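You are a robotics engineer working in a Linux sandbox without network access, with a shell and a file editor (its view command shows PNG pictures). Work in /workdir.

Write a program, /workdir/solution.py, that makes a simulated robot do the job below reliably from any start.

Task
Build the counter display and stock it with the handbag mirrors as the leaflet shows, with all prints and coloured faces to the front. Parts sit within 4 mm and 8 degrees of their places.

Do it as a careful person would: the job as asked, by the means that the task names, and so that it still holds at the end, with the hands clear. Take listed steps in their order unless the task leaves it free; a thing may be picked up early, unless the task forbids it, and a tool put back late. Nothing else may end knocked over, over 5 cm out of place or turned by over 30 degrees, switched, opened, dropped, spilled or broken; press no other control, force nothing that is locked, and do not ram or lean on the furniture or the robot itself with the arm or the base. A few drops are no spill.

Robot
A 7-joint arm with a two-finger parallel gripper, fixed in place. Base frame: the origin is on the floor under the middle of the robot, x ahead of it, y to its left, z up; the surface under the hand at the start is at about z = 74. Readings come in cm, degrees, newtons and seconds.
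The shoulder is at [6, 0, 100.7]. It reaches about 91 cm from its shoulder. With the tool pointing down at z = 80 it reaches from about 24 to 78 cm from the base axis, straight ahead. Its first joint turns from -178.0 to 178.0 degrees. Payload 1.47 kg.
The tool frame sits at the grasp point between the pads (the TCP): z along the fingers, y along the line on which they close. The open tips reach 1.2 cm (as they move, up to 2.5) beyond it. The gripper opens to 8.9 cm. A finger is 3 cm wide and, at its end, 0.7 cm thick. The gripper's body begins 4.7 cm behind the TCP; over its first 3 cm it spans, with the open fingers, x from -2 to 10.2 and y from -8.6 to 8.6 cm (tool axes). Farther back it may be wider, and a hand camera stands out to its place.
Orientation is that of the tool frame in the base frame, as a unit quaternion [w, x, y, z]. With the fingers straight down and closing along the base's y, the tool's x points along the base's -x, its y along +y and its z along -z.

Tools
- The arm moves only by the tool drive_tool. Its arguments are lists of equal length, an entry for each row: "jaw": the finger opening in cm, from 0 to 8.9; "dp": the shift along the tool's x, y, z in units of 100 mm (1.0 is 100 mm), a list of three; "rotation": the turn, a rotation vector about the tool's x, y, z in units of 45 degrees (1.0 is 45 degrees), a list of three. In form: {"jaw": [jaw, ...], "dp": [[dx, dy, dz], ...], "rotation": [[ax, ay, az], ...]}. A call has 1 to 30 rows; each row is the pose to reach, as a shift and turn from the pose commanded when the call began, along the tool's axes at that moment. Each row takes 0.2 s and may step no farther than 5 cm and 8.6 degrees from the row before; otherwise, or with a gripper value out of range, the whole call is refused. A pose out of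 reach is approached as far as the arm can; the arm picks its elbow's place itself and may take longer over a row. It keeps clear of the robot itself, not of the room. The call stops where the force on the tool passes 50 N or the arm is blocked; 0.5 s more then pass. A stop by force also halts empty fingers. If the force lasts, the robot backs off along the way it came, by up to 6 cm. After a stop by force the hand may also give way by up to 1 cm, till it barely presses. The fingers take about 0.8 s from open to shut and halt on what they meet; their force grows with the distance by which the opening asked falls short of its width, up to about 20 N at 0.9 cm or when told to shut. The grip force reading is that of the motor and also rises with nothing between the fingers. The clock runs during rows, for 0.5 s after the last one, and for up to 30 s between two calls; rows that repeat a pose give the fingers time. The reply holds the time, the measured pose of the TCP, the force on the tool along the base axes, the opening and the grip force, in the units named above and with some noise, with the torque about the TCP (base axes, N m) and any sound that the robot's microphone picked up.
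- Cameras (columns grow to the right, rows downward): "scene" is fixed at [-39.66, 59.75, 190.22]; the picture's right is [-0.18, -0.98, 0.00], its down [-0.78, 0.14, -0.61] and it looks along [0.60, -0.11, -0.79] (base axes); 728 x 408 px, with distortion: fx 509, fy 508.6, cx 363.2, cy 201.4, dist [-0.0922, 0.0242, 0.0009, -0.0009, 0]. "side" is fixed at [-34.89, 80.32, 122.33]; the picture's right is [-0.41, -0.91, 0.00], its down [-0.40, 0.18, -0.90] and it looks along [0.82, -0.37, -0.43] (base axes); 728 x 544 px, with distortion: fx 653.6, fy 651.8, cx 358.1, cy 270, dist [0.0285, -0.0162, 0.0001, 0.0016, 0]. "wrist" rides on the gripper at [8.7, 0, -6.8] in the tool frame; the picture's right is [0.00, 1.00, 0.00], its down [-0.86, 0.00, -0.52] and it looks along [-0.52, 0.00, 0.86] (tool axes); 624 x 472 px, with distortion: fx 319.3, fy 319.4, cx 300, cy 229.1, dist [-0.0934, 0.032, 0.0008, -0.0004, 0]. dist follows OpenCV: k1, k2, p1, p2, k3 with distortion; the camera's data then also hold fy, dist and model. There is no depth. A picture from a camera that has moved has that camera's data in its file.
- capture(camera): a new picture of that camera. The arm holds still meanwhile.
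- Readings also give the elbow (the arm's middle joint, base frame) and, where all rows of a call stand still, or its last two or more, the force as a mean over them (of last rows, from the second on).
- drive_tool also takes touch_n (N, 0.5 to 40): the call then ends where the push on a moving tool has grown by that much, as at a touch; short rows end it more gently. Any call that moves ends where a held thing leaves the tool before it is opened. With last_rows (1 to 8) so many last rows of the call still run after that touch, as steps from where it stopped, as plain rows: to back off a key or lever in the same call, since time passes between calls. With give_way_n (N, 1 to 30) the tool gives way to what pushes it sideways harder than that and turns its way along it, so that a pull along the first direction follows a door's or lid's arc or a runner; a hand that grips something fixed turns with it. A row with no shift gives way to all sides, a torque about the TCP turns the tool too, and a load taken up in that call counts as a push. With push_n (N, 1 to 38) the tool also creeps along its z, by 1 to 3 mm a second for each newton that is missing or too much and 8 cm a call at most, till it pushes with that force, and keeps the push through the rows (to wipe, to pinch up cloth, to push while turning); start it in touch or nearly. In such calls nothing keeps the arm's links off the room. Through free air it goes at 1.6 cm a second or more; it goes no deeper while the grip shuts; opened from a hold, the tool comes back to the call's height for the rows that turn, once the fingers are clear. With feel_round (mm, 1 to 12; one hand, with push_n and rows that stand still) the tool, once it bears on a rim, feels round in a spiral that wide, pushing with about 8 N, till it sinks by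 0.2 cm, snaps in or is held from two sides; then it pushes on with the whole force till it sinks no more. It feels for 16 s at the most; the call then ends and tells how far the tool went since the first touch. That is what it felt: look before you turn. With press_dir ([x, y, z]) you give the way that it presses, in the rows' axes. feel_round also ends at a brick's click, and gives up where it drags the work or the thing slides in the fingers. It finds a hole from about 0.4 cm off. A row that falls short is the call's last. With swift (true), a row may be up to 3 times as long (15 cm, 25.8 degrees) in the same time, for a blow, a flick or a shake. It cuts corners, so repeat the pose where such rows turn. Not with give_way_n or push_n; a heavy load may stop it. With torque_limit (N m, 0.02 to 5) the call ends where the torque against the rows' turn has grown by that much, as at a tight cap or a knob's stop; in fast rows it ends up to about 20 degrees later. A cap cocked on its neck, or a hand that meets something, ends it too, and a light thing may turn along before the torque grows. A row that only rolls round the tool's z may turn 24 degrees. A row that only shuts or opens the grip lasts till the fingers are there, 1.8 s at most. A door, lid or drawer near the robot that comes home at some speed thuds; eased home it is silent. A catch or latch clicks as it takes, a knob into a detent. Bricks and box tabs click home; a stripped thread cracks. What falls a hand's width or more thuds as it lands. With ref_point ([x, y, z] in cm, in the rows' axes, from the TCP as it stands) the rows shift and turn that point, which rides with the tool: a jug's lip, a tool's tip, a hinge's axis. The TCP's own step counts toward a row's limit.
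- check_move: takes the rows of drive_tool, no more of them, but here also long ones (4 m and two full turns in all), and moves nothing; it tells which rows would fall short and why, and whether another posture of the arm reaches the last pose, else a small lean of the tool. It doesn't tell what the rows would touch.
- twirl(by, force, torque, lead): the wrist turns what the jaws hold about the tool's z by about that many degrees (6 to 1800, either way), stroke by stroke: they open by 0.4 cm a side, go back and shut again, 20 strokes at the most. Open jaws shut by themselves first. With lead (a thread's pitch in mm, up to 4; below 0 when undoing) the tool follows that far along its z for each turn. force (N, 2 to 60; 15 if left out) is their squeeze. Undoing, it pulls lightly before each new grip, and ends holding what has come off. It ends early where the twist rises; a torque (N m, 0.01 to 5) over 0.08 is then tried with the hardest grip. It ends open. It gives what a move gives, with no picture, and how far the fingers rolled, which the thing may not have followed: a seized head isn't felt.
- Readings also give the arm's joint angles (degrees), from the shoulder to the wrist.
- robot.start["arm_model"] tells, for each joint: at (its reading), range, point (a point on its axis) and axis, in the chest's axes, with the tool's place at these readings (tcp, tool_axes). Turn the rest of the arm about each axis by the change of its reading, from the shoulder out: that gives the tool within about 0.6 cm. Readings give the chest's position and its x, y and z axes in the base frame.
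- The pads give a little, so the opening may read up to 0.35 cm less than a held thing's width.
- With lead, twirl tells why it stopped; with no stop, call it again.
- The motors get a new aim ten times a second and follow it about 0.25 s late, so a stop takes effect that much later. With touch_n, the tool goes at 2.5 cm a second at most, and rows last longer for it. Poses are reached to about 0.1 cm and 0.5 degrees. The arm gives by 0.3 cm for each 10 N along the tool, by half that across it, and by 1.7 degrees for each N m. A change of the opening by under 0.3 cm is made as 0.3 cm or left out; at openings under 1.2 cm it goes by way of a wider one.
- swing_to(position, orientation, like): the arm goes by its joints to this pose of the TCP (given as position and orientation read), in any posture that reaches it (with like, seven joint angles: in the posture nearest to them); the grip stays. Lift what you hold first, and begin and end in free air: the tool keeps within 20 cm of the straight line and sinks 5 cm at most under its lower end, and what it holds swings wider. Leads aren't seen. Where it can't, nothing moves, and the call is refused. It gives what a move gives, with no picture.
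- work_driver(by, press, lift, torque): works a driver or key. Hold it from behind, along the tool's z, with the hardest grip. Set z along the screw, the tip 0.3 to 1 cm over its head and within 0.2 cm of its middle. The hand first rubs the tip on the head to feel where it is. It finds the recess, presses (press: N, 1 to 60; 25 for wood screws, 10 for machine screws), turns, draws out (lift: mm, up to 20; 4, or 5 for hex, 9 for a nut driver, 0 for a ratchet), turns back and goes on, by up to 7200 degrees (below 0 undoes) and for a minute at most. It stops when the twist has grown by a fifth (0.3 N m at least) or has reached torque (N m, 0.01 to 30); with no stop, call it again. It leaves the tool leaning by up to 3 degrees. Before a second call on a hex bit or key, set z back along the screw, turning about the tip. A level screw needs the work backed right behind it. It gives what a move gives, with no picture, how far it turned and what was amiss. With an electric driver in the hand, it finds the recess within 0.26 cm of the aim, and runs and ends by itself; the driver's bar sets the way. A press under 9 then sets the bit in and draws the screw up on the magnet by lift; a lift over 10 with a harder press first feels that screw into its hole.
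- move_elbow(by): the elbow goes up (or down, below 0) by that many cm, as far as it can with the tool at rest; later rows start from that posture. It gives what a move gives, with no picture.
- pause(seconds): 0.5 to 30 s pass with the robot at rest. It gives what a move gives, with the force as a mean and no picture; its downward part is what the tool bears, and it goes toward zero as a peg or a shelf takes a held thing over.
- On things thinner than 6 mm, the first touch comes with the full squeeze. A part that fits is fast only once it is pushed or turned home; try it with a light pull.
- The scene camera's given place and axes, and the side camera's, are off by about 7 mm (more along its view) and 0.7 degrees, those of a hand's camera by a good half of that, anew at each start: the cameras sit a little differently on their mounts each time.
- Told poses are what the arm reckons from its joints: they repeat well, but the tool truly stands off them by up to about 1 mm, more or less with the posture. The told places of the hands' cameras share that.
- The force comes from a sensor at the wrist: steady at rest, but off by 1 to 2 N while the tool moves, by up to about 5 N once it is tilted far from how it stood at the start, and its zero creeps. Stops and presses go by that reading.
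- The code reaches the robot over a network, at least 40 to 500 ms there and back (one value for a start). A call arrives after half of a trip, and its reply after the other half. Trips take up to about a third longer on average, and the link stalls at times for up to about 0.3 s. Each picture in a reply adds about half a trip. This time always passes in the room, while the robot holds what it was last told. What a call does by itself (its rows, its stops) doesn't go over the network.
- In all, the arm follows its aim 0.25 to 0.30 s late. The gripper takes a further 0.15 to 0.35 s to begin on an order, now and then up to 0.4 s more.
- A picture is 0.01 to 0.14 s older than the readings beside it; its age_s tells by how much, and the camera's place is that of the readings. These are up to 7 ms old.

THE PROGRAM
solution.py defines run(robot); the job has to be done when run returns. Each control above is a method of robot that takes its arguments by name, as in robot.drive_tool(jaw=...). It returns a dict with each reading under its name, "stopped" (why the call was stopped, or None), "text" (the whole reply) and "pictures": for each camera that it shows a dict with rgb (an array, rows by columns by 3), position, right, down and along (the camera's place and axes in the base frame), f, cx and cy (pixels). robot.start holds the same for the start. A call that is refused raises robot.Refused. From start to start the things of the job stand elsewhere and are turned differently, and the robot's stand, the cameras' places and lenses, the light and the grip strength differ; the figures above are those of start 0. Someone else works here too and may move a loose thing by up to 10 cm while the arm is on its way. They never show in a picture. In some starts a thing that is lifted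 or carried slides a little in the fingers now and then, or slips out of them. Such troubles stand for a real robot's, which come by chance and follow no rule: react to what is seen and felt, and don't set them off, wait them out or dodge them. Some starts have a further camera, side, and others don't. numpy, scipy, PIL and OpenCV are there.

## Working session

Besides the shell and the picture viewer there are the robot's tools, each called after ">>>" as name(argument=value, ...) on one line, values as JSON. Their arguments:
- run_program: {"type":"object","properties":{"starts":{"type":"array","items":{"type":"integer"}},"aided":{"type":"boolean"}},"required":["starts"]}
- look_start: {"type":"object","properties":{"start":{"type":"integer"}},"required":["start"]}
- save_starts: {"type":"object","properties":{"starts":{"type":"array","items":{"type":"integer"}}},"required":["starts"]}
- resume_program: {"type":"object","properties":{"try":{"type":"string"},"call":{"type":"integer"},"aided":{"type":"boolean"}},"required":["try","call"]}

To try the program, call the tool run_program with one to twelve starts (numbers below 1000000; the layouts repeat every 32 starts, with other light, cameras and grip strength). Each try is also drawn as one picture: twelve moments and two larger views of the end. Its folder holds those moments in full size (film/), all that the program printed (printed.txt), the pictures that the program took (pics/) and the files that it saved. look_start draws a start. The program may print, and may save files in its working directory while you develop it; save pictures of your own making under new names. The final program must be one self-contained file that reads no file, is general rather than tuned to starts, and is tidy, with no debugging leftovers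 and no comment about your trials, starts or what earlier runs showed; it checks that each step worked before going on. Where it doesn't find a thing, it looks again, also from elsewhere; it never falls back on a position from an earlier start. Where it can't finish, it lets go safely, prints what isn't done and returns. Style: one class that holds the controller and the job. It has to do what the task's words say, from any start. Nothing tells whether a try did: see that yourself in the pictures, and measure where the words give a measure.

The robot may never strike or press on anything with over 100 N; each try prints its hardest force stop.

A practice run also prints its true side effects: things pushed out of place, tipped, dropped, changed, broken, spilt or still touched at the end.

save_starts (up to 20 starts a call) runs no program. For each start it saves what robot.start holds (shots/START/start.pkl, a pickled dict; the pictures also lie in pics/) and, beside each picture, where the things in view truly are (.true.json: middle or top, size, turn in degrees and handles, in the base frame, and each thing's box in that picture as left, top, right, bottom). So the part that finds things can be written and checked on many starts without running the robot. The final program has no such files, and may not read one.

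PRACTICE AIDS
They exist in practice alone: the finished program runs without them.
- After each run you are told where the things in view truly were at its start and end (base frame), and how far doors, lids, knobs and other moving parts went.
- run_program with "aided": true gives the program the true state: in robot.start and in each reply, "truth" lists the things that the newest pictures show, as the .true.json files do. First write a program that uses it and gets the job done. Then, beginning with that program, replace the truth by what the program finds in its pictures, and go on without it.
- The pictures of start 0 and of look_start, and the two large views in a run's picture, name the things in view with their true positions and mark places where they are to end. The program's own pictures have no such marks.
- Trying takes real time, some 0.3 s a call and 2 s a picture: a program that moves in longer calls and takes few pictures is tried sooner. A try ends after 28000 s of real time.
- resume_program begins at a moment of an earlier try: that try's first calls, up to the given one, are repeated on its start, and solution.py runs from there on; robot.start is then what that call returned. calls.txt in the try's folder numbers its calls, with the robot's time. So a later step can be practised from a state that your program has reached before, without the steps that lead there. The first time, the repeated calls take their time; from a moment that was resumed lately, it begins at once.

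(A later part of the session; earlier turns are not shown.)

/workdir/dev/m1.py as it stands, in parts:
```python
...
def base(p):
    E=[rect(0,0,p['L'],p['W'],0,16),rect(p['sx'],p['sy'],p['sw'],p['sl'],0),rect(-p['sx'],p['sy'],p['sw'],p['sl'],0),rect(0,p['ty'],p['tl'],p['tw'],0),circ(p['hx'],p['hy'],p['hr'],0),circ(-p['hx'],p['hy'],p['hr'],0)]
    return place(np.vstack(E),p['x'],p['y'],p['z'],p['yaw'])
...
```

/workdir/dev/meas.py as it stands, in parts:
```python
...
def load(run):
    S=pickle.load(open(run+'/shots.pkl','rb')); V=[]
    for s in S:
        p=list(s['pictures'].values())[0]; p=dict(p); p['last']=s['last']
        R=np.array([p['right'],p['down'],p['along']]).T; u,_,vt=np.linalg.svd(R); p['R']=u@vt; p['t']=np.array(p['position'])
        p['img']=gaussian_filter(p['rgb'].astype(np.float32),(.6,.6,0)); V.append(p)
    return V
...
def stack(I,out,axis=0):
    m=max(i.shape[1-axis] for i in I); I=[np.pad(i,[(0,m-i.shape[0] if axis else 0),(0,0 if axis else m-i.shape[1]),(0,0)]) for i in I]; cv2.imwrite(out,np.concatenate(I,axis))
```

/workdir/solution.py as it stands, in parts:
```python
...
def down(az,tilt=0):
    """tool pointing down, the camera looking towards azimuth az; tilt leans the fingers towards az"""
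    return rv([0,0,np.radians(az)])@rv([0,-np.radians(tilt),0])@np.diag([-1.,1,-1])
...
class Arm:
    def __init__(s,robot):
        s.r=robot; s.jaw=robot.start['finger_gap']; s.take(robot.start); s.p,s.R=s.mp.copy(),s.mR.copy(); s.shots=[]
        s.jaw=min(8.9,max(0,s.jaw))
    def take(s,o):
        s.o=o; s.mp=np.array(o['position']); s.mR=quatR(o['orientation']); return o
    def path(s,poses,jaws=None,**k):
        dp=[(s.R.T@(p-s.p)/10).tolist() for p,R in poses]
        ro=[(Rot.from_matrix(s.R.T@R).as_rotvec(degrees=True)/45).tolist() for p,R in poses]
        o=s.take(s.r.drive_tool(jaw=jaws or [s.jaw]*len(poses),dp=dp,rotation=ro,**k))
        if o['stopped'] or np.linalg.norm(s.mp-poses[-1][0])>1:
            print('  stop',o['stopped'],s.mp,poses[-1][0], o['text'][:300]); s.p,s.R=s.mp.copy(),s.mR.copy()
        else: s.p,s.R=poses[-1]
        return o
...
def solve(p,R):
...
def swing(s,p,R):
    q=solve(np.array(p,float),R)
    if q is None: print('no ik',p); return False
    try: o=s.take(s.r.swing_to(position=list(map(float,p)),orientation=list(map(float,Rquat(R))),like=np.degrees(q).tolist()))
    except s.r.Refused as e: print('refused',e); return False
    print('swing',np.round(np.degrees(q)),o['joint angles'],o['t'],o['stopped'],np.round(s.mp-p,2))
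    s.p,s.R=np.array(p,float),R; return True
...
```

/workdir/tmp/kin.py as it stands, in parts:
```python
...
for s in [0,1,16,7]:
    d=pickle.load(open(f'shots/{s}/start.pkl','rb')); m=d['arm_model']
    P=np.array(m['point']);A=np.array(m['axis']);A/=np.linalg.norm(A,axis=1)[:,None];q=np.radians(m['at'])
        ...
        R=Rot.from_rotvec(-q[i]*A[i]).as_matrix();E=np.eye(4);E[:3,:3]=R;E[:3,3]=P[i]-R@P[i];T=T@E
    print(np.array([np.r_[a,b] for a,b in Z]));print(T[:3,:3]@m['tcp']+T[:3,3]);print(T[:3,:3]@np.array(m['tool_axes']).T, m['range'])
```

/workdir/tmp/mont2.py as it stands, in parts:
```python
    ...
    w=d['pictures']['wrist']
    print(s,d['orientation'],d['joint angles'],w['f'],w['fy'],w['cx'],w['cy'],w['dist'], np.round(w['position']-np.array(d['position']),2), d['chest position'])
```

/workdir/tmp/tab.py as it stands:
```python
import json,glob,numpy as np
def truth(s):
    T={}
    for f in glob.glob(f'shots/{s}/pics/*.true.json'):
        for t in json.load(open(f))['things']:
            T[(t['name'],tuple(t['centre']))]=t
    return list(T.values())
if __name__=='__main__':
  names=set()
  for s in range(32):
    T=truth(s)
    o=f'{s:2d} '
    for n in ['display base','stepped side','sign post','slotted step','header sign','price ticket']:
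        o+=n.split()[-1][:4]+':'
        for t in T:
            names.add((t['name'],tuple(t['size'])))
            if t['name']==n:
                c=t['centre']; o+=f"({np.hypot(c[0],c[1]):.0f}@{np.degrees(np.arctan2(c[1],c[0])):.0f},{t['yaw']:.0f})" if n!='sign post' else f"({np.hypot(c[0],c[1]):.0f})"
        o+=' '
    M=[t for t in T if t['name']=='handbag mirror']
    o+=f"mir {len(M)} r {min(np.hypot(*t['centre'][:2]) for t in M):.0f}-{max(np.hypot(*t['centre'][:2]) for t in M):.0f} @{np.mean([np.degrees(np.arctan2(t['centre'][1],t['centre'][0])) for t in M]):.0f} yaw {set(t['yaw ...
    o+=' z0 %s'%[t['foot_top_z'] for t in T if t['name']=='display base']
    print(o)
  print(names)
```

View /workdir/tmp/a.png

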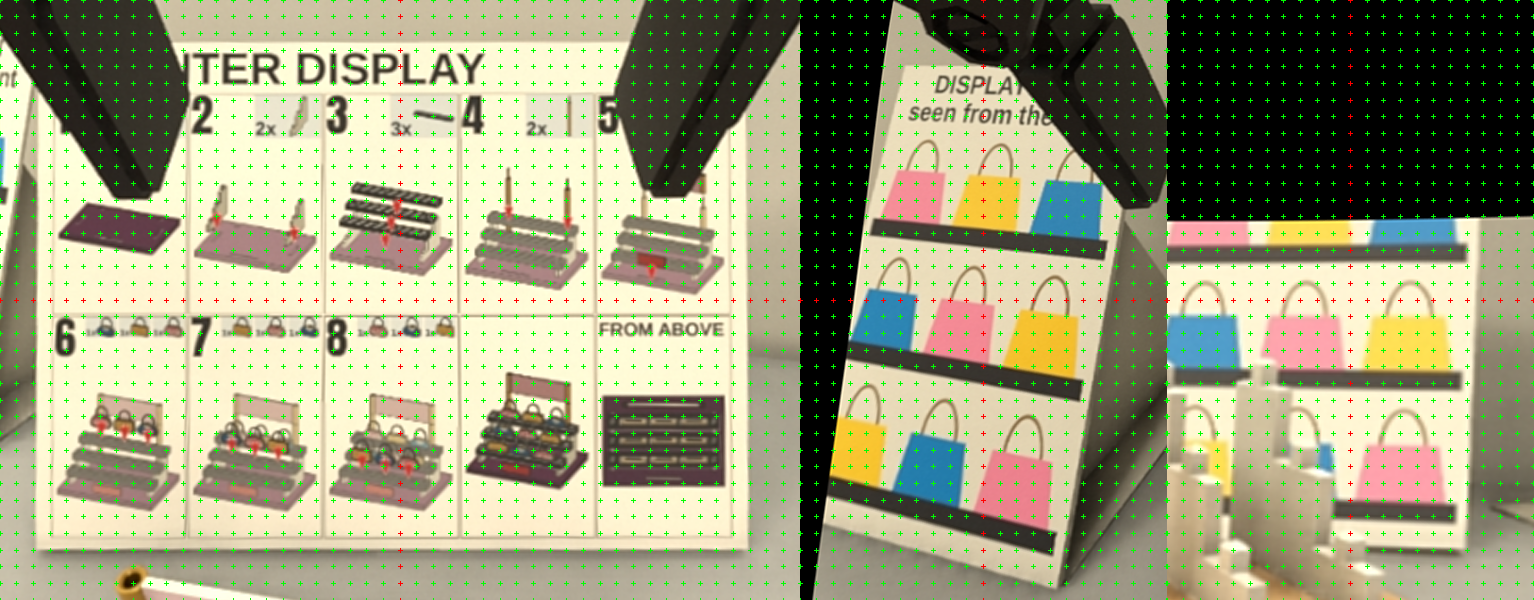

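```bash
cd /workdir
cat > dev/build.sh <<'E'
#!/bin/bash
cd /workdir
if [ -n "$1" ]; then cat dev/core.py dev/hooks.py dev/$1.py > solution.py; else cp dev/core.py solution.py; fi
python3 -m py_compile solution.py && wc -l solution.py; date
E
chmod +x dev/build.sh
cat > dev/core.py <<'E'
"""Build the counter display and stock it with the handbag mirrors.

Lengths are in cm and poses are 4 x 4 matrices. Every thing has a model: sampled edges that
are fitted to the pictures, and boxes for occlusion and collision tests. A model's z is up and
its front (print, coloured face, low step) looks along its -y.
"""
from itertools import product
from types import SimpleNamespace

import cv2
import numpy as np
from scipy.spatial import cKDTree
from scipy.spatial.transform import Rotation

DEG = np.pi / 180


# ---------------------------------------------------------------- poses and boxes

def twist(d):
    """Pose from a shift and a rotation vector."""
    pose = np.eye(4)
    pose[:3, :3] = cv2.Rodrigues(np.array(d[3:], float))[0]
    pose[:3, 3] = d[:3]
    return pose


def untwist(pose):
    return np.r_[pose[:3, 3], Rotation.from_matrix(pose[:3, :3]).as_rotvec()]


def frame(x=0.0, y=0.0, z=0.0, yaw=0.0):
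    return twist([x, y, z, 0, 0, yaw * DEG])


def turn(axis, degrees):
    return twist(np.r_[0, 0, 0, np.eye(3)["xyz".index(axis)] * degrees * DEG])


def inv(pose):
    return np.linalg.inv(pose)


def apply(pose, points):
    return np.asarray(points, float) @ pose[:3, :3].T + pose[:3, 3]


def unit(v):
    return v / np.maximum(np.linalg.norm(v, axis=-1, keepdims=True), 1e-9)


def heading(v):
    return np.arctan2(v[1], v[0]) / DEG


def apart(a, b):
    """Distance (cm) and angle (degrees) between two poses."""
    d = untwist(inv(a) @ b)
    return np.linalg.norm(d[:3]), np.linalg.norm(d[3:]) / DEG


def between(a, b, shares):
    d = untwist(inv(a) @ b)
    return [a @ twist(d * s) for s in shares]


def box(x0, x1, y0, y1, z0, z1):
    """A box, as the map from the cube with corners at +-1."""
    lo, hi = np.array([x0, y0, z0], float), np.array([x1, y1, z1], float)
    return frame(*(lo + hi) / 2) @ np.diag(np.r_[np.abs(hi - lo) / 2, 1])


def beam(a, b, radius):
    """A box round the stretch from a to b."""
    z = unit(b - a)
    x = unit(np.cross(z, [0.01, 0.02, 1.0]))
    pose = np.eye(4)
    pose[:3] = np.c_[x * radius, np.cross(z, x) * radius, (b - a) / 2 + z * radius * 0.7, (a + b) / 2]
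    return pose


def gap_between(first, second, far=6.0):
    """Smallest gap between two sets of boxes (separating axes); below 0 where they overlap."""
    if not len(first) or not len(second):
        return far
    span_a, span_b = (np.abs(s[:, :3, :3]).sum(2) for s in (first, second))
    rough = np.abs(first[:, None, :3, 3] - second[None, :, :3, 3]) - span_a[:, None] - span_b[None]
    i, j = np.nonzero(rough.max(2) < far)
    if not len(i):
        return far
    a, b = (s[:, :3, :3].transpose(0, 2, 1) for s in (first[i], second[j]))
    axes = unit(np.concatenate([a, b, np.cross(a[:, :, None], b[:, None]).reshape(-1, 9, 3)], 1))
    gaps = np.abs(axes @ (first[i, :3, 3] - second[j, :3, 3])[:, :, None])[..., 0]
    gaps -= np.abs(axes @ np.concatenate([a, b], 1).transpose(0, 2, 1)).sum(2)
    gaps[np.linalg.norm(axes, axis=2) < 0.5] = -np.inf
    return min(far, gaps.max(1).min())


def grown(boxes, by):
    boxes = np.array(boxes).reshape(-1, 4, 4)
    half = np.linalg.norm(boxes[:, :3, :3], axis=1, keepdims=True)
    boxes[:, :3, :3] *= np.maximum(half + by, 0.01) / half
    return boxes


def hidden(points, eye, boxes):
    """Which points lie behind one of the boxes, as seen from the eye."""
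    if not len(boxes) or not len(points):
        return np.zeros(len(points), bool)
    into = np.linalg.inv(boxes)
    start = (into[:, :3, :3] @ eye + into[:, :3, 3])[:, :, None]
    way = into[:, :3, :3] @ (points - eye).T
    way[np.abs(way) < 1e-9] = 1e-9
    near, far = (-1 - start) / way, (1 - start) / way
    enter, leave = np.minimum(near, far).max(1), np.maximum(near, far).min(1)
    return ((enter < leave) & (enter < 1) & (leave > 0)).any(0)


# ---------------------------------------------------------------- models
# An edge sample is a row of point, tangent and radius; the radius is 0 on a sharp edge and,
# on a round bar, the signed distance from its axis to the outline.

def line(a, b, pitch=0.5, radius=0.0):
    a, b = np.array(a, float), np.array(b, float)
    n = max(1, int(np.linalg.norm(b - a) / pitch))
    shares = (np.arange(n)[:, None] + 0.75) / (n + 0.5)
    return np.c_[a + (b - a) * shares, np.tile(unit(b - a), (n, 1)), np.full(n, radius)]


def chain(points, pitch=0.5, radius=0.0):
    return np.vstack([line(a, b, pitch, radius) for a, b in zip(points[:-1], points[1:])])


def bar(points, radius, pitch=0.5):
    return np.vstack([chain(points, pitch, radius), chain(points, pitch, -radius)])


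def rim(x, y, z, length, width, pitch=0.5):
    corners = [(-1, -1), (1, -1), (1, 1), (-1, 1), (-1, -1)]
    return chain([(x + i * length / 2, y + j * width / 2, z) for i, j in corners], pitch)


def ring(x, y, z, radius, n=16):
    a = np.arange(n) * 2 * np.pi / n
    return np.c_[x + radius * np.cos(a), y + radius * np.sin(a), np.full(n, z), -np.sin(a), np.cos(a), 0 * a, 0 * a]


def slab(length, width, z0, z1, pitch=0.7):
    uprights = [line((i * length / 2, j * width / 2, z0), (i * length / 2, j * width / 2, z1), pitch)
                for i, j in product((-1, 1), repeat=2)]
    return np.vstack([rim(0, 0, z1, length, width, pitch), rim(0, 0, z0, length, width, 2 * pitch)] + uprights)


def moved(pose, edges):
    return np.c_[apply(pose, edges[:, :3]), edges[:, 3:6] @ pose[:3, :3].T, edges[:, 6]]


def model(edges, boxes, solid=None):
    """boxes lie within the thing and hide what is behind; solid encloses it."""
    return SimpleNamespace(edges=np.vstack(edges), boxes=np.array(boxes), solid=np.array(solid or boxes))


def plate(length, width, height, marks):
    return model([slab(length, width, 0, height)] + marks, [box(-length / 2, length / 2, -width / 2, width / 2, 0, height)])


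def side_model():
    outline = [(-6.3, 0), (-6.3, 1.9), (-2.1, 1.9), (-2.1, 4.9), (2.1, 4.9), (2.1, 7.9), (6.3, 7.9), (6.3, 0),
               (3, 0), (3, -1.05), (-3, -1.05), (-3, 0), (-6.3, 0)]
    edges = [chain([(x, y, z) for y, z in outline], 0.35) for x in (-0.4, 0.4)]
    edges += [line((-0.4, y, z), (0.4, y, z), 0.19) for y, z in outline[:-1]]
    boxes = [box(-0.4, 0.4, -3, 3, -1.2, 0.5)]
    for y, z in LEDGES:
        boxes += [box(-0.4, 0.4, y - 2.1, 6.3, 0, z), box(-0.4, 0.4, y - 0.5, y + 0.5, z - 0.5, z + 0.85)]
        edges += [rim(0, y, z + 0.82, 0.8, 1.0, 0.25)]
        edges += [line((-0.4, y + d, z), (0.4, y + d, z), 0.19) for d in (-0.5, 0.5)]
    return model(edges, boxes)


def post_model():
    edges = [bar([(0, 0, 0.2), (0, 0, 16.2)], 0.7), bar([(0, 0, 16.5), (0, 0, 19.0)], 0.32, 0.3),
             ring(0, 0, 0.15, 0.7, 24), ring(0, 0, 16.25, 0.68)]
    return model(edges, [box(-0.5, 0.5, -0.5, 0.5, 0, 16.3), box(-0.22, 0.22, -0.22, 0.22, 16, 19.3)],
                 [box(-0.68, 0.68, -0.68, 0.68, 0, 16.3), box(-0.32, 0.32, -0.32, 0.32, 16, 19.3)])


def header_model():
    edges = [line((-7.7, y, z), (7.7, y, z)) for y in (-0.25, 0.25) for z in (0, 5.5)]
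    for x in (-8.5, 8.5):
        edges += [bar([(x, 0, 0.1), (x, 0, 5.4)], 0.7), ring(x, 0, 5.47, 0.69), ring(x, 0, 0.05, 0.69)]
    board = [box(-8, 8, -0.25, 0.25, 0, 5.5)]
    return model(edges, *(board + [box(x - r, x + r, -r, r, 0, 5.5) for x in (-8.5, 8.5)] for r in (0.5, 0.7)))


def mirror_model(half_outline):
    outline = half_outline + [(-x, z) for x, z in half_outline[::-1]]
    arch = [(1.55 * np.cos(a), 0.25, 3.3 + 2.65 * np.sin(a)) for a in np.linspace(0.15, np.pi - 0.15, 15)]
    edges = [chain([(x, y, z) for x, z in outline], 0.25) for y in (-0.48, 0.48)] + [bar(arch, 0.15, 0.3)]
    boxes = [box(-x + 0.1, x - 0.1, -0.48, 0.48, 0.1, z - 0.1) for x, z in half_outline if x > 0.5 and z > 1]
    return model(edges, boxes, [box(-2.9, 2.9, -0.5, 0.5, 0, 3.5), box(-1.7, 1.7, 0.1, 0.4, 3.5, 6.1)])


def card_model(width):
    lean = turn("x", -29)
    outline = [(-width / 2, 0, 0), (width / 2, 0, 0), (width / 2, 0, 29.7), (-width / 2, 0, 29.7), (-width / 2, 0, 0)]
    return model([moved(lean, chain(outline, 1.0))], [lean @ box(-width / 2, width / 2, 0, 2, 0, 29.7)],
                 [lean @ box(-width / 2, width / 2, 0, 12, 0, 29.7)])


LEDGES = [(-4.2, 1.9), (0.0, 4.9), (4.2, 7.9)]
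DECK = 2.1
MODELS = {
    "base": plate(27, 20, DECK, [rim(x, 0, DECK, 0.96, 6.16, 0.3) for x in (-11.2, 11.2)]
                  + [rim(0, -8.2, DECK, 8.16, 0.54, 0.4)] + [ring(x, 8, DECK, 0.78, 20) for x in (-8.5, 8.5)]),
    "step": plate(25, 3.6, 1.8, [rim(x, 0, 1.8, 6.02, 1.18, 0.35) for x in (-6.7, 0, 6.7)]
                  + [rim(x, 0, 1.8, 0.96, 1.16, 0.3) for x in (-11.2, 11.2)]),
    "parts rack": plate(20, 14, 2.4, []),
    "mirror rack": plate(24, 12.5, 1.6, [rim(x, y, 1.6, 6.2, 1.3) for x in (-7.5, 0, 7.5) for y in (-4.2, 0, 4.2)]),
    "sign rack": plate(21.5, 9, 1.8, [rim(0, 2.2, 1.8, 18.8, 1.6)]),
    "ticket": model([slab(8, 0.37, 0, 3.2, 0.15)], [box(-4, 4, -0.185, 0.185, 0, 3.2)]),
    "side": side_model(),
    "post": post_model(),
    "header": header_model(),
    "yellow": mirror_model([(0, 0), (2.5, 0), (2.8, 0.3), (2.6, 3.1), (2.35, 3.35), (0, 3.35)]),
    "blue": mirror_model([(0, 0), (2.5, 0), (2.8, 0.3), (2.7, 1.6), (2.2, 2.6), (1.2, 3.2), (0, 3.35)]),
    "pink": mirror_model([(0, 0), (2.5, 0), (2.8, 0.3), (2.75, 1.5), (2.2, 2.9), (1.5, 3.35), (0, 3.35)]),
    "leaflet": card_model(42),
    "plan": card_model(21),
}

# The hand camera's place on the tool.
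MOUNT = frame(8.66, 0, -6.85) @ turn("y", -31.16) @ turn("z", 90)


def finger_reach(gap):
    """How far the finger tips stand beyond the TCP."""
    return np.sqrt(5.5 ** 2 - (gap / 2 - 0.9) ** 2) - 3.0


def hand_boxes(gap):
    """The gripper in the tool frame; the first eight boxes are the fingers and their links."""
    tip, pad = finger_reach(gap), gap / 2
    boxes = []
    for width, out, z0, z1 in ((1.52, 0.72, -1.3, 0), (1.52, 1.28, -4.0, -1.3), (1.75, 2.1, -5.2, -3.9), (1.75, 3.3, -6.2, -5.2)):
        boxes += [box(-width, width, s * pad, s * (pad + out), tip + z0, tip + z1) for s in (-1, 1)]
    links = 5.1 + 0.4 * gap
    boxes += [box(-1.75, 1.75, s * pad, s * links, -8.5, tip - 6.2) for s in (-1, 1)]
    return np.array(boxes + [
        box(-2.1, 2.1, -5.3, 5.3, -7.7, -4.7), box(-3.2, 3.2, -5.0, 5.0, -11, -7.7), box(-3.9, 3.9, -4.7, 4.7, -25, -11),
        box(-5.6, -3.3, -1.8, 1.8, -12.4, -8.2), box(7.2, 10.9, -2.2, 2.2, -9.9, -5.9), box(3.3, 9, -1.2, 1.2, -13.5, -8.5)])


def downward(azimuth, tilt=0.0):
    """Tool orientation: the camera looks towards azimuth, and the fingers lean that way by tilt."""
    return turn("z", azimuth) @ turn("y", 180 - tilt)


class Trouble(Exception):
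    """A step did not work."""


class DisplayBuilder:
    """The controller and the job."""

    def __init__(self, robot):
        self.robot = robot
        self.random = np.random.default_rng(0)
        self.hand = SimpleNamespace(kind="hand", on=None, rel=np.eye(4))
        self.things = []
        self.table = 74.0
        self.mount_error = np.eye(4)
        self.take_reply(robot.start)
        self.jaw = min(self.gap, 8.9)
        arm, chest = robot.start["arm_model"], np.eye(4)
        chest[:3] = np.c_[np.array(robot.start["chest axes"]).T, robot.start["chest position"]]
        self.arm = SimpleNamespace(
            at=np.array(arm["at"]) * DEG, range=np.array(arm["range"]) * DEG, points=apply(chest, arm["point"]),
            axes=unit(np.array(arm["axis"]) @ chest[:3, :3].T),
            tool=chest @ np.r_[np.c_[np.array(arm["tool_axes"]).T, arm["tcp"]], [[0, 0, 0, 1]]])
        self.shoulder = self.arm.points[1]

    # ------------------------------------------------------------ the things

    def add(self, kind, rel, on=None):
        thing = SimpleNamespace(kind=kind, model=MODELS[kind], rel=rel, on=on, placed=False)
        self.things.append(thing)
        return thing

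    def pose(self, thing):
        return thing.rel if thing.on is None else self.pose(thing.on) @ thing.rel

    def put(self, thing, pose, on):
        thing.on, thing.rel = on, pose if on is None else inv(self.pose(on)) @ pose

    def riders(self, thing):
        return [t for t in self.things if t.on is thing]

    def obstacles(self, but=()):
        boxes = [self.pose(t) @ t.model.solid for t in self.things
                 if t.on is not self.hand and not any(t is b for b in but)]
        return np.concatenate(boxes + [[box(-150, 150, -150, 150, 0, self.table)]])

    # ------------------------------------------------------------ kinematics

    def forward(self, joints):
        """Tool pose, and a point and the direction of each joint axis."""
        pose, points, axes = np.eye(4), [], []
        for point, axis, angle in zip(self.arm.points, self.arm.axes, joints - self.arm.at):
            points.append(apply(pose, point))
            axes.append(pose[:3, :3] @ axis)
            step = twist([0, 0, 0, *(axis * angle)])
            step[:3, 3] = point - step[:3, :3] @ point
            pose = pose @ step
        return pose @ self.arm.tool, np.array(points), np.array(axes)

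    def inverse(self, goal, seed):
        """Joints near the seed that reach the goal with the elbow up and off the stops, or None."""
        low, high = self.arm.range.T + [[6 * DEG], [-6 * DEG]]
        low[1], low[3] = -45 * DEG, 8 * DEG
        joints = np.clip(seed, low, high)
        for count in range(45):
            pose, points, axes = self.forward(joints)
            error = np.r_[goal[:3, 3] - pose[:3, 3], 30 * cv2.Rodrigues(goal[:3, :3] @ pose[:3, :3].T)[0].ravel()]
            jacobian = np.r_[np.cross(axes, pose[:3, 3] - points).T, 30 * axes.T]
            step = jacobian.T @ np.linalg.solve(jacobian @ jacobian.T + np.eye(6), error)
            if count < 35:
                wish = np.clip(low + 0.3 - joints, 0, None) - np.clip(joints - high + 0.3, 0, None)
                wish -= joints * [0, 0, 0.5, 0, 0.15, 0, 0]
                spare = np.linalg.svd(jacobian)[2][-1]
                step += spare * (spare @ wish) * 1.5
            if np.abs(step).max() < 0.002:
                break
            joints = np.clip(joints + step * min(1, 0.4 / np.abs(step).max()), low, high)
        return joints if np.linalg.norm(error) < 0.15 else None

    def strain(self, joints):
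        """How awkward a posture is: a swung elbow, a stretched arm, joints near their stops."""
        near = np.clip(0.45 - np.minimum(joints - self.arm.range[:, 0], self.arm.range[:, 1] - joints), 0, None)
        return joints[2] ** 2 + 0.3 * joints[4] ** 2 + 8 * near @ near + 6 * max(0, 0.7 - joints[3]) ** 2

    def posture(self, goal):
        """The least awkward joints that reach the goal, or None."""
        flange = apply(goal, [0, 0, -24.7]) - self.shoulder
        if np.linalg.norm(flange) > 72.5:
            return None
        azimuth = heading(flange)
        roll = (azimuth - heading(goal[:3, 1]) + 270) % 360 - 180
        seeds = [(0, roll)] if abs(roll) < 150 else [(40, 150), (-40, -150), (0, roll)]
        found = [self.inverse(goal, np.array([azimuth - 0.7 * swivel, 10, swivel, 95, 0, 75, wrist]) * DEG)
                 for swivel, wrist in seeds]
        return min((q for q in found if q is not None), key=self.strain, default=None)

    # ------------------------------------------------------------ moving

    def take_reply(self, reply):
        w, x, y, z = reply["orientation"]
        self.hand.rel = twist(np.r_[reply["position"], Rotation.from_quat([x, y, z, w]).as_rotvec()])
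        self.joints = np.array(reply["joint angles"]) * DEG
        self.gap = reply["finger_gap"]
        self.force = np.array(reply.get("mean force", reply["ft_force"]))
        self.stopped = reply["stopped"]
        return reply

    @property
    def tool(self):
        return self.hand.rel

    def follow(self, poses, **options):
        """Drive through the poses; False if the arm was stopped on the way."""
        for first in range(0, len(poses), 30):
            origin = inv(poses[first - 1] if first else self.tool)
            rows = np.array([untwist(origin @ p) for p in poses[first:first + 30]])
            self.take_reply(self.robot.drive_tool(
                jaw=[self.jaw] * len(rows), dp=(rows[:, :3] / 10).tolist(),
                rotation=(rows[:, 3:] / (45 * DEG)).tolist(), **options))
            if self.stopped:
                return False
        return True

    def glide(self, goal, pace=3.0, **options):
        """Move straight to the goal, by at most pace cm a row, and come to rest there."""
        distance, angle = apart(self.tool, goal)
        n = int(max(distance / pace, angle / 6.0)) + 1
        shares = np.arange(1, n + 1) / n
        if n > 1 and pace > 1:
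            shares = np.cumsum(np.r_[0.5, np.ones(n - 1), 0.5]) / n
        return self.follow(between(self.tool, goal, [*shares, 1]), **options)

    def set_jaw(self, opening):
        self.jaw = float(opening)
        self.follow([self.tool])

    def clearance(self, poses, obstacles, gap=None, load=None):
        """Smallest gap between the obstacles and the hand, with its load, at these poses."""
        body = hand_boxes(self.gap if gap is None else gap)
        if load is None:
            load = [t.rel @ t.model.solid for t in self.riders(self.hand)]
        body = np.concatenate([body, *load])
        return gap_between((np.array(poses)[:, None] @ body).reshape(-1, 4, 4), obstacles)

    def link_clearance(self, postures, obstacles):
        boxes = []
        for joints in postures:
            points = self.forward(joints)[1]
            boxes += [beam(points[3], points[4], 6.5), beam(points[4], points[6], 5.0)]
        return gap_between(np.array(boxes), obstacles)

    def raised(self, pose, joints, height):
        """The pose lifted to a height, and drawn in as far as the arm's reach needs."""
        if pose[2, 3] >= height:
            return pose, joints
        inward = unit((self.shoulder - pose[:3, 3]) * [1, 1, 0])
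        for draw in range(0, 28, 3):
            lifted = frame(*inward * draw + [0, 0, height - pose[2, 3]]) @ pose
            found = self.inverse(lifted, joints)
            if found is not None and found[3] > min(joints[3] - 0.05, 0.5):
                return lifted, found
        return None, None

    def route(self, goal, end):
        """Lift-off pose and joints, and those over the goal, of the lowest clear swing; or None."""
        obstacles, best = self.obstacles(), (0.0, None)
        ends = [min(1.5, self.clearance([p], obstacles) - 0.3) for p in (self.tool, goal)]
        for height in np.arange(min(self.tool[2, 3], goal[2, 3]), self.table + 56, 4.0):
            (start, first), (over, last) = self.raised(self.tool, self.joints, height), self.raised(goal, end, height)
            if start is None or over is None:
                continue
            if any(self.clearance(between(low, high, np.linspace(0, 1, 14)), obstacles) < need
                   for low, high, need in zip((self.tool, goal), (start, over), ends)):
                continue
            postures = np.linspace(first, last, 3 + int(np.abs((last - first) * [1, 1, 1, 1, 0.5, 0.5, 0.3]).max() / 0.03))
            room = min(self.clearance([self.forward(q)[0] for q in postures], obstacles),
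                       self.link_clearance(postures[::3], obstacles) + 1)
            if room > 4.0:
                return start, first, over, last
            if room > best[0] + 0.5:
                best = room, (start, first, over, last)
        return best[1]

    def swing(self, goal, end):
        """Go by the joints, in legs short enough to stay close to the planned arc."""
        legs = int(np.abs(end - self.joints)[:4].max() / (65 * DEG)) + 1
        for joints in np.linspace(self.joints, end, legs + 1)[1:]:
            pose = goal if np.allclose(joints, end) else self.forward(joints)[0]
            x, y, z, w = Rotation.from_matrix(pose[:3, :3]).as_quat().tolist()
            try:
                self.take_reply(self.robot.swing_to(position=pose[:3, 3].tolist(), orientation=[w, x, y, z],
                                                    like=(joints / DEG).tolist()))
            except self.robot.Refused:
                n = int(np.abs(joints - self.joints).sum() / (4 * DEG)) + 2
                self.follow([self.forward(q)[0] for q in np.linspace(self.joints, joints, n)[1:]])
            if self.stopped:
                return False
        return True

    def travel(self, goal):
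        """Bring the hand to the goal, clear of everything that is known."""
        end = self.posture(goal)
        if end is None:
            raise Trouble("a pose is out of reach")
        obstacles = self.obstacles()
        need = min(2.0, self.clearance([self.tool, goal], obstacles) - 0.3)
        if np.abs(end - self.joints).max() < 35 * DEG and \
                self.clearance(between(self.tool, goal, np.linspace(0, 1, 20)), obstacles) > need:
            done = self.glide(goal)
        else:
            route = self.route(goal, end)
            if route is None:
                raise Trouble("there is no clear way")
            start, _, over, last = route
            done = (apart(self.tool, start)[0] < 0.3 or self.glide(start)) and self.swing(over, last) and self.glide(goal)
        if not done or apart(self.tool, goal)[0] > 1.0:
            raise Trouble(f"the arm did not arrive ({self.stopped})")

    # ------------------------------------------------------------ pictures and model fitting

    def view_from(self, picture, on_hand):
        told = np.eye(4)
        u, _, vt = np.linalg.svd(np.array([picture["right"], picture["down"], picture["along"]]).T)
        told[:3] = np.c_[u @ vt, picture["position"]]
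        rgb = np.asarray(picture["rgb"])
        linear = cv2.GaussianBlur((rgb.astype(np.float32) / 255) ** 2.2, (0, 0), 0.65)
        return SimpleNamespace(
            rgb=rgb, linear=linear, told=told, on_hand=on_hand, tool=told @ inv(MOUNT) if on_hand else self.tool,
            gap=self.gap, focal=np.array([picture["f"], picture.get("fy", picture["f"])]),
            centre=np.array([picture["cx"], picture["cy"]]), dist=picture.get("dist", np.zeros(5)), maps=None)

    def snap(self, camera="wrist"):
        view = self.view_from(self.robot.capture(camera=camera)["pictures"][camera], camera == "wrist")
        self.hand.rel = view.tool
        return view

    def camera(self, view):
        return view.told @ self.mount_error if view.on_hand else view.told

    def project(self, view, points, border=3):
        """Pixels of the points, and which of them are in the picture."""
        local = apply(inv(self.camera(view)), points)
        x, y = (local[..., k] / np.maximum(local[..., 2], 0.1) for k in (0, 1))
        k1, k2, p1, p2 = view.dist[:4]
        r = np.minimum(x * x + y * y, 4)
        gain = 1 + k1 * r + k2 * r * r
        pixels = np.stack([x * gain + 2 * p1 * x * y + p2 * (r + 2 * x * x),
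                           y * gain + p1 * (r + 2 * y * y) + 2 * p2 * x * y], -1) * view.focal + view.centre
        size = np.array(view.rgb.shape[1::-1])
        return pixels, (local[..., 2] > 1) & ((pixels > border) & (pixels < size - 1 - border)).all(-1)

    def blockers(self, view, but=()):
        """Boxes that hide things in this view."""
        boxes = [view.tool @ grown(hand_boxes(view.gap)[:-2], 0.12)]
        for thing in self.things:
            if not any(thing is b for b in but):
                pose = view.tool @ thing.rel if thing.on is self.hand else self.pose(thing)
                boxes.append(pose @ grown(thing.model.boxes, 0.08))
        return np.concatenate(boxes)

    def outline(self, view, edges, boxes):
        """The edge samples that the view shows: points, pixels, normals and pixel gradients."""
        camera = self.camera(view)
        points = edges[:, :3] + edges[:, 6:] * unit(np.cross(edges[:, 3:6], edges[:, :3] - camera[:3, 3]))
        pixels, shown = self.project(view, points, 5)
        along = self.project(view, points + 0.01 * edges[:, 3:6])[0] - pixels
        scale = 0.01 * view.focal[0] / np.linalg.norm(points - camera[:3, 3], axis=1)
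        shown &= np.linalg.norm(along, axis=1) > 0.2 * scale
        shown[shown] = ~hidden(points[shown], camera[:3, 3], boxes)
        points, pixels, normals = points[shown], pixels[shown], unit(along[shown]) @ [[0, 1], [-1, 0]]
        trust = np.ones(len(points))
        if len(points):
            i, j = cKDTree(pixels).query_pairs(7, output_type="ndarray").T
            across = np.abs(((pixels[i] - pixels[j]) * normals[i]).sum(1))
            crowded = (np.abs((normals[i] * normals[j]).sum(1)) > 0.97) & (across > 0.5) & (across < 2.8)
            trust[np.r_[i[crowded], j[crowded]]] = 0.2
        slope = np.stack([self.project(view, points + 0.01 * axis)[0] - pixels for axis in np.eye(3)], 2) / 0.01
        return SimpleNamespace(points=points, pixels=pixels, normals=normals, slope=slope, trust=trust)

    @staticmethod
    def pixel_motion(seen, axes):
        """Pixel shift of each sample per unit of shift and turn along the given frame's axes."""
        spin = np.cross(axes[:3, :3].T[None], (seen.points - axes[:3, 3])[:, None]).transpose(0, 2, 1)
        return np.concatenate([seen.slope @ axes[:3, :3], seen.slope @ spin], 2)

    @staticmethod
    def nearest_edges(view, seen, reach):
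        """Offset (px) along each normal to the likeliest edge in the picture, and its strength, 0 to 1."""
        steps = np.arange(-np.ceil(reach) - 1, np.ceil(reach) + 1.1, 0.5)
        across = seen.pixels[:, None] + seen.normals[:, None] * steps[:, None]
        along = seen.normals[:, None] @ [[0, 1], [-1, 0]]
        profile = sum(cv2.remap(view.linear, (across + k * along).astype(np.float32), None, cv2.INTER_LINEAR,
                                borderMode=cv2.BORDER_REPLICATE) for k in (-2, -1, 0, 1, 2)) / 5
        rise = profile[:, 2:] - profile[:, :-2]
        contrast = 116 * np.linalg.norm(rise / (profile[:, 2:-2].max(1, keepdims=True) * 0.1 + profile[:, 1:-1] + 0.004) ** 0.545, axis=2)
        rise, steps = np.linalg.norm(rise, axis=2), steps[1:-1]
        peak = (rise[:, 1:-1] >= rise[:, :-2]) & (rise[:, 1:-1] > rise[:, 2:])
        merit = peak * contrast[:, 1:-1] / (contrast[:, 1:-1] + 20) * np.exp(-(steps[1:-1] / reach) ** 2)
        rows, best = np.arange(len(merit)), merit.argmax(1) + 1
        before, top, after = (rise[rows, best + k] for k in (-1, 0, 1))
        offset = steps[best] + np.clip(0.25 * (before - after) / np.minimum(before - 2 * top + after, -1e-9), -0.5, 0.5)
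        strength = contrast[rows, best] * (merit.max(1) > 0)
        return offset, strength ** 2 / (strength ** 2 + 25)

    @staticmethod
    def edge_maps(view):
        """Edge evidence for eight directions of the normal, at three degrees of blur."""
        if view.maps is None:
            image = cv2.GaussianBlur(view.rgb.astype(np.float32), (0, 0), 0.9)
            gx, gy = (cv2.Sobel(image, cv2.CV_32F, *d, scale=1 / 8) for d in ((1, 0), (0, 1)))
            xx, xy, yy = (gx * gx).sum(2), (gx * gy).sum(2), (gy * gy).sum(2)
            angle, strength = np.arctan2(2 * xy, xx - yy), (xx + yy) / (xx + yy + 60)
            view.maps = np.empty((3, 8, *angle.shape), np.float16)
            for k in range(8):
                layer = strength * np.clip(np.cos(angle - k * np.pi / 4), 0, 1) ** 3
                clutter = cv2.blur(layer, (31, 31))
                for level, blur in enumerate((4.0, 2.0, 0.8)):
                    view.maps[level, k] = cv2.GaussianBlur(layer, (0, 0), blur) - 0.7 * clutter
        return view.maps

    def best_shift(self, sights, spread):
        """Search the spread for the small motion that lays the samples on the most edges."""
        tracks = []
        for view, seen, motion in sights:
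            pick = self.random.permutation(len(motion))[:160]
            layer = np.round(np.arctan2(*seen.normals[pick].T[::-1]) / (np.pi / 8)).astype(int) % 8
            tracks.append((self.edge_maps(view), layer, seen.pixels[pick], motion[pick], seen.trust[pick] ** 0.3))
        total = sum(track[4].sum() for track in tracks)
        shifts = np.r_[np.zeros((1, 6)), self.random.uniform(-2.2, 2.2, (4000, 6)) * spread]
        for level, keep, scatter in ((0, 60, 0.35), (1, 30, 0.18), (1, 15, 0.08), (2, 8, 0.04), (2, 1, 0)):
            score = -0.004 * ((shifts / spread) ** 2).sum(1)
            for maps, layer, pixels, motion, trust in tracks:
                spots = np.clip(pixels[:, :, None] + motion @ shifts.T + 0.5, 0, np.array(maps.shape[:1:-1])[:, None] - 1).astype(int)
                score += trust @ maps[level, layer[:, None], spots[:, 1], spots[:, 0]].astype(np.float32) / total
            shifts = shifts[np.argsort(-score)[:keep]]
            best = shifts[0]
            shifts = np.r_[shifts, np.repeat(shifts, 1500 // keep, 0) + self.random.normal(0, scatter, (1500 // keep * keep, 6)) * spread]
        return best

    def fit(self, group, views, spread, axes=None, start=None, calibrate=False):
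        """Fit group[0], with the other things of the group riding along, to the views.

        spread is the doubt in its pose (cm and degrees) along the axes, which are its own
        unless given; for a held thing, poses are in the tool frame. Returns the pose, the share
        of edges found, how many were in sight, and the doubt that remains.
        """
        thing, held = group[0], group[0].on is self.hand
        rels = [inv(self.pose(thing)) @ self.pose(t) for t in group]
        edges = np.vstack([moved(rel, t.model.edges) for rel, t in zip(rels, group)])
        boxes = grown(np.concatenate([rel @ t.model.boxes for rel, t in zip(rels, group)]), -0.015)
        pose = prior = start if start is not None else thing.rel if held else self.pose(thing)
        axes = prior if axes is None else axes
        spread = np.array(spread, float) * [1, 1, 1, DEG, DEG, DEG]
        doubt = np.r_[spread, 0.4, 0.4, 0.5, 0.6 * DEG, 0.6 * DEG, 0.6 * DEG] if calibrate else spread
        others = [self.blockers(view, group) for view in views]

        def sights():
            for view, blockers in zip(views, others):
                origin = view.tool if held else np.eye(4)
                seen = self.outline(view, moved(origin @ pose, edges), np.concatenate([origin @ pose @ boxes, blockers]))
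                if len(seen.points):
                    yield view, seen, self.pixel_motion(seen, origin @ axes)

        first = list(sights())
        if sum(len(motion) for _, _, motion in first) < 12:
            return SimpleNamespace(pose=pose, share=0.0, count=0, doubt=np.diag(spread ** 2))
        if max(np.percentile(np.linalg.norm(motion * spread, axis=(1, 2)), 80) for _, _, motion in first) > 2.5:
            pose = axes @ twist(self.best_shift(first, spread)) @ inv(axes) @ pose
        for reach in (12, 9, 6, 4, 3, 2, 2) if calibrate else (4, 3, 2, 1.6, 1.6):
            rows, offsets, weights, trust = [np.zeros((0, len(doubt)))], [[]], [[]], [[]]
            for view, seen, motion in sights():
                if calibrate:
                    motion = np.concatenate([motion, -self.pixel_motion(seen, self.camera(view))], 2)
                offset, strength = self.nearest_edges(view, seen, reach)
                rows.append((seen.normals[:, :, None] * motion).sum(1))
                offsets.append(offset), weights.append(strength), trust.append(seen.trust)
            rows, offsets, weights, trust = (np.concatenate(v) for v in (rows, offsets, weights, trust))
            drift = np.r_[untwist(inv(axes) @ pose @ inv(prior) @ axes), untwist(self.mount_error)][:len(doubt)]
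            step = np.zeros(len(doubt))
            for _ in range(4):
                miss = offsets - rows @ step
                weight = weights * trust / (1 + (miss / (0.3 * reach)) ** 2) ** 1.5 / (0.6 ** 2 * max(1, len(rows) / 150))
                normal = rows.T @ (rows * weight[:, None]) + np.diag(doubt ** -2)
                step = np.linalg.solve(normal, rows.T @ (weight * offsets) - drift / doubt ** 2)
            pose = axes @ twist(step[:6]) @ inv(axes) @ pose
            if calibrate:
                self.mount_error = self.mount_error @ twist(step[6:])
        share = (trust * weights * np.exp(-(miss / 1.1) ** 4)).sum() / max(trust.sum(), 1)
        return SimpleNamespace(pose=pose, share=share, count=len(rows), doubt=np.linalg.inv(normal)[:6, :6])

    def vantage(self, target, azimuth, pitch, distance):
        """Tool pose from which the hand camera looks at the target, pitch degrees down."""
        tool = downward(azimuth, 58.84 - pitch)
        camera = tool @ MOUNT
        return frame(*(np.asarray(target) - camera[:3, 2] * distance - camera[:3, 3])) @ tool
E
cat > dev/hooks.py <<'E'


# ======== development hooks
import pickle, time, os
np.set_printoptions(precision=3, suppress=True, linewidth=170)
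def p6(T):
    d = untwist(T); return np.round(np.r_[d[:3], d[3:] / DEG], 2).tolist()
class Dev(DisplayBuilder):
    nv = 0
    def take_reply(self, r):
        self.last = r
        extra = [l for l in r['text'].split('\n') if l.split(':')[0] not in r or 'sound' in l.split(':')[0] or 'heard' in l]
        if extra or r['stopped']: print('   reply t', r['t'], r['stopped'], extra)
        return super().take_reply(r)
    def snap(self, camera='wrist'):
        v = super().snap(camera); v.n = self.nv; self.nv += 1
        os.makedirs('v', exist_ok=True)
        ix = lambda t: None if t is None else -1 if t is self.hand else [i for i, u in enumerate(self.things) if u is t][0]
        pickle.dump(dict(view={k: x for k, x in vars(v).items() if k not in ('linear', 'maps')}, mount=self.mount_error, table=self.table, t=self.last['t'],
                         things=[(t.kind, t.rel, ix(t.on), t.placed) for t in self.things]), open(f'v/{v.n:03d}.pkl', 'wb'))
        return v
    def fit(self, group, views, spread, axes=None, start=None, calibrate=False):
        t0 = time.time(); th = group[0]
        before = start if start is not None else th.rel if th.on is self.hand else self.pose(th)
        r = super().fit(group, views, spread, axes, start, calibrate)
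        ax = before if axes is None else axes
        if getattr(self, 'quiet', 0): return r
        print(f"   fit {th.kind}{'*' if th.on is self.hand else ''}+{len(group)-1} v{[getattr(v,'n',-1) for v in views]} share {r.share:.2f} n {r.count} d {p6(inv(ax) @ r.pose @ inv(before) @ ax)} sd {np.round(np.sqrt(np.diag(r.doubt))/[1,1,1,DEG,DEG,DEG],2).tolist()} {time.time()-t0:.1f}s")
        return r
    def from_truth(self):
        import sys; sys.path.insert(0, '/workdir/tmp')
        T = self.robot.start['truth']
        T = T if isinstance(T, list) else T['things']
        g = lambda n: [t for t in T if t['name'] == n]
        P = lambda t, z=None: frame(t['centre'][0], t['centre'][1], t['foot_top_z'][0] if z is None else z, t['yaw'])
        self.base = self.add('base', P(g('display base')[0]))
        for t in g('slotted step'): self.add('step', P(t))
        s = sorted(g('stepped side'), key=lambda t: t['centre'][1])[0]
        r = self.add('parts rack', P(s, 74) @ frame(-7))
        for x in (7, 2): self.add('side', frame(x, 0, 2.6), r)
        for x, y in ((-3.5, -1), (-6.7, 3.8)): self.add('post', frame(x, y, .6), r)
        r = self.add('sign rack', P(g('price ticket')[0], 74) @ frame(0, 2.5)); self.add('ticket', frame(0, -2.5, .9), r)
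        self.add('header', P(g('header sign')[0]))
        M = g('handbag mirror'); c = np.mean([t['centre'] for t in M], 0)
        r = self.add('mirror rack', frame(c[0], c[1], 74, M[0]['yaw']) @ frame(3.75))
        for k, y in (('yellow', -4.2), ('blue', 0), ('pink', 4.2)):
            for x in (7.5, 0, -7.5): self.add(k, frame(x, y, .6), r)
E
cat > dev/exp1.py <<'E'
def run(robot):
    b = Dev(robot); b.from_truth()
    b.add('leaflet', frame(68.36, -19.45, 74, -78.66)); b.add('plan', frame(69.3, 17, 74, -85))
    c = b.pose(b.base)[:3, 3] + [0, 0, 2]; V = []
    for az, pitch, d in ((40, 50, 27), (100, 80, 27), (180, 55, 24), (-100, 60, 30)):
        b.travel(b.vantage(c, az, pitch, d)); V.append(b.snap())
    r = b.fit([b.base], V, (.2, .2, .3, .1, .1, .7), calibrate=True); b.base.rel = r.pose
    print(p6(b.mount_error), p6(r.pose)); b.table = r.pose[2, 3]
    G = lambda k: [t for t in b.things if t.kind == k]
    rack = G('mirror rack')[0]; top = G('step')[1]
    for kind, slot in (('yellow', -6.7), ('blue', 0), ('pink', 6.7)):
        m = G(kind)[0]
        grip = frame(0, 0.25, 3.75 + finger_reach(3.4)) @ downward(90)
        b.set_jaw(4.8)
        b.travel(b.pose(m) @ frame(z=8) @ grip); v = b.snap()
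        r = b.fit([rack] + b.riders(rack), [v], (.3, .3, .05, .1, .1, 1)); rack.rel = r.pose
        b.glide(b.pose(m) @ grip, 1.5); b.snap()
        b.set_jaw(0); print('gap', b.gap, b.last['grip_force'], b.force, b.last['moment']); b.snap()
        b.put(m, b.pose(m), b.hand)
        b.glide(frame(z=2) @ b.tool, .3); print('gap', b.gap, b.force); b.glide(frame(z=6) @ b.tool); b.snap()
        b.travel(b.pose(top) @ frame(slot, 0, 3) @ grip); v = b.snap(); print('gap', b.gap, b.force)
        r = b.fit([top], [v], (.2, .2, .05, .1, .1, 1)); top.rel = r.pose
        r = b.fit([m], [v], (.1, .1, .1, 2, 5, 2), axes=np.eye(4))
        b.glide(b.pose(top) @ frame(slot, 0, 2.1) @ grip); v = b.snap()
        b.glide(b.pose(top) @ frame(slot, 0, 0.1) @ grip, .1, touch_n=3); print('seated', p6(inv(b.pose(top)) @ b.pose(m)), b.force); b.snap()
        b.set_jaw(4.8); b.put(m, b.pose(m), None); b.glide(frame(z=6) @ b.tool); b.snap()
E
dev/build.sh exp1
```

```text
724 solution.py
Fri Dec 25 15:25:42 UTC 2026
```

>>> run_program(starts=[16], aided=true)

```text
start 16: the program crashed; ended at 0 s after 0 calls; force stops 0; side effects: none; picture: runs/008_start16/film.png
truly, at the start (base frame, cm): display base middle [41.1, 2.3, 75.0], turned 0.0 degrees; stepped side middle [54.5, 28.3, 80.4], turned -71.0 degrees; sign post middle [51.8, 33.2, 84.3], turned 109.0 degrees; stepped side middle [56.1, 23.6, 80.4], turned -71.0 degrees; sign post middle [55.3, 37.8, 84.3], turned 109.0 degrees; slotted step middle [25.9, -29.7, 74.9], turned -94.0 degrees; slotted step middle [33.9, -28.3, 74.9], turned -96.0 degrees; slotted step middle [41.7, -24.0, 74.9], turned -86.0 degrees; header sign middle [60.9, -16.8, 76.7], turned -88.0 degrees; price ticket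 middle [49.1, -30.7, 76.5], turned -89.0 degrees; handbag mirror middle [27.7, 37.7, 77.6], turned -98.0 degrees; handbag mirror middle [31.8, 37.1, 77.6], turned -98.0 degrees; handbag mirror middle [36.0, 36.5, 77.6], turned -98.0 degrees; handbag mirror middle [30.7, 29.7, 77.6], turned -98.0 degrees; handbag mirror middle [34.9, 29.1, 77.6], turned -98.0 degrees; handbag mirror middle [26.6, 30.3, 77.6], turned -98.0 degrees
truly, at the end (base frame, cm): display base middle [41.1, 2.3, 75.0], turned 0.0 degrees; stepped side middle [54.5, 28.3, 80.4], turned -71.0 degrees; sign post middle [51.8, 33.2, 84.3], turned 109.0 degrees; stepped side middle [56.1, 23.6, 80.4], turned -71.0 degrees; sign post middle [55.3, 37.8, 84.3], turned 109.0 degrees; slotted step middle [25.9, -29.7, 74.9], turned -94.0 degrees; slotted step middle [33.9, -28.3, 74.9], turned -96.0 degrees; slotted step middle [41.7, -24.0, 74.9], turned -86.0 degrees; header sign middle [60.9, -16.8, 76.7], turned -88.0 degrees; price ticket middle [49.1, -30.7, 76.5], turned -89.0 degrees; handbag mirror middle [27.7, 37.7, 77.6], turned -98.0 degrees; handbag mirror middle [31.8, 37.1, 77.6], turned -98.0 degrees; handbag mirror middle [36.0, 36.5, 77.6], turned -98.0 degrees; handbag mirror middle [30.7, 29.7, 77.6], turned -98.0 degrees; handbag mirror middle [34.9, 29.1, 77.6], turned -98.0 degrees; handbag mirror middle [26.6, 30.3, 77.6], turned -98.0 degrees
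Traceback (most recent call last):
  File "solution.py", line 704, in run
    b.travel(b.vantage(c, az, pitch, d)); V.append(b.snap())
    ~~~~~~~~^^^^^^^^^^^^^^^^^^^^^^^^^^^^
  File "solution.py", line 460, in travel
    raise Trouble("a pose is out of reach")
<run_path>.Trouble: a pose is out of reach
```

```bash
cd /workdir; sed -i 's/heading(goal\[:3, 1\]) + 270) % 360/heading(goal[:3, 1]) + 90) % 360/' dev/core.py
cat > dev/mock.py <<'E'
"""kinematic stand-in for the robot: moves exactly, pictures are the start's"""
import pickle, sys, numpy as np
sys.path.insert(0,'/workdir/tmp'); sys.path.insert(0,'/workdir/dev')
import core as C
from core import *
from tab import truth
class Mock:
    class Refused(Exception): pass
    def __init__(s,n):
        s.start=pickle.load(open(f'/workdir/shots/{n}/start.pkl','rb')); s.start['truth']=truth(n)
        s.k=C.DisplayBuilder(s); s.q=s.k.joints.copy(); s.T=s.k.forward(s.q)[0]; s.gap=8.9; s.t=0; s.width=0
    def reply(s):
        x,y,z,w=Rotation.from_matrix(s.T[:3,:3]).as_quat()
        return {'t':round(s.t,1),'text':'t: 0','stopped':None,'position':s.T[:3,3].tolist(),'orientation':[w,x,y,z],'joint angles':(s.q/DEG).tolist(),'finger_gap':s.gap,'ft_force':[0,0,0],'moment':[0,0,0],'grip_force':0}
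    def drive_tool(s,jaw,dp,rotation,**k):
        assert len(jaw)<=30; O=s.T
        for d,r in zip(dp,rotation):
            T=O@twist(np.r_[np.array(d)*10,np.array(r)*45*DEG]); a,b=apart(s.T,T); assert a<5 and b<8.6,(a,b); s.T=T; s.t+=.2
        q=s.k.inverse(s.T,s.q)
        if q is None: print('   MOCK: unreachable',s.T[:3,3])
        else: s.q=q
        s.gap=max(jaw[-1],s.width if jaw[-1]==0 else 0); s.t+=.7; return s.reply()
    def swing_to(s,position,orientation,like):
        w,x,y,z=orientation; s.T=twist(np.r_[position,Rotation.from_quat([x,y,z,w]).as_rotvec()]); q=np.array(like)*DEG; s.t+=1+np.abs(q-s.q).max()/.5; s.q=q; return s.reply()
    def capture(s,camera):
        p=dict(s.start['pictures'][camera])
        if camera=='wrist':
            c=s.T@MOUNT; p.update(position=c[:3,3],right=c[:3,0],down=c[:3,1],along=c[:3,2])
        return {'pictures':{camera:p}}
E
dev/build.sh exp1; mkdir -p tmp/mk; cd tmp/mk; time python3 -c "
import sys; sys.path.insert(0,'/workdir/dev'); sys.path.insert(0,'/workdir')
from mock import Mock
import solution as S
from types import SimpleNamespace as N
import numpy as np
S.Dev.fit=lambda s,g,v,sp,axes=None,start=None,calibrate=False: N(pose=g[0].rel)
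S.run(Mock(16))
" | tail
```

```text
724 solution.py
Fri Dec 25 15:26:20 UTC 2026Traceback (most recent call last):
  File "<string>", line 8, in <module>
    S.run(Mock(16))
    ~~~~~^^^^^^^^^^
  File "/workdir/solution.py", line 700, in run
    b = Dev(robot); b.from_truth()
                    ~~~~~~~~~~~~^^
  File "/workdir/solution.py", line 687, in from_truth
    self.base = self.add('base', P(g('display base')[0]))
                                   ~~~~~~~~~~~~~~~~~^^^
IndexError: list index out of range

real	0m0.269s
user	0m0.456s
sys	0m0.016s
```

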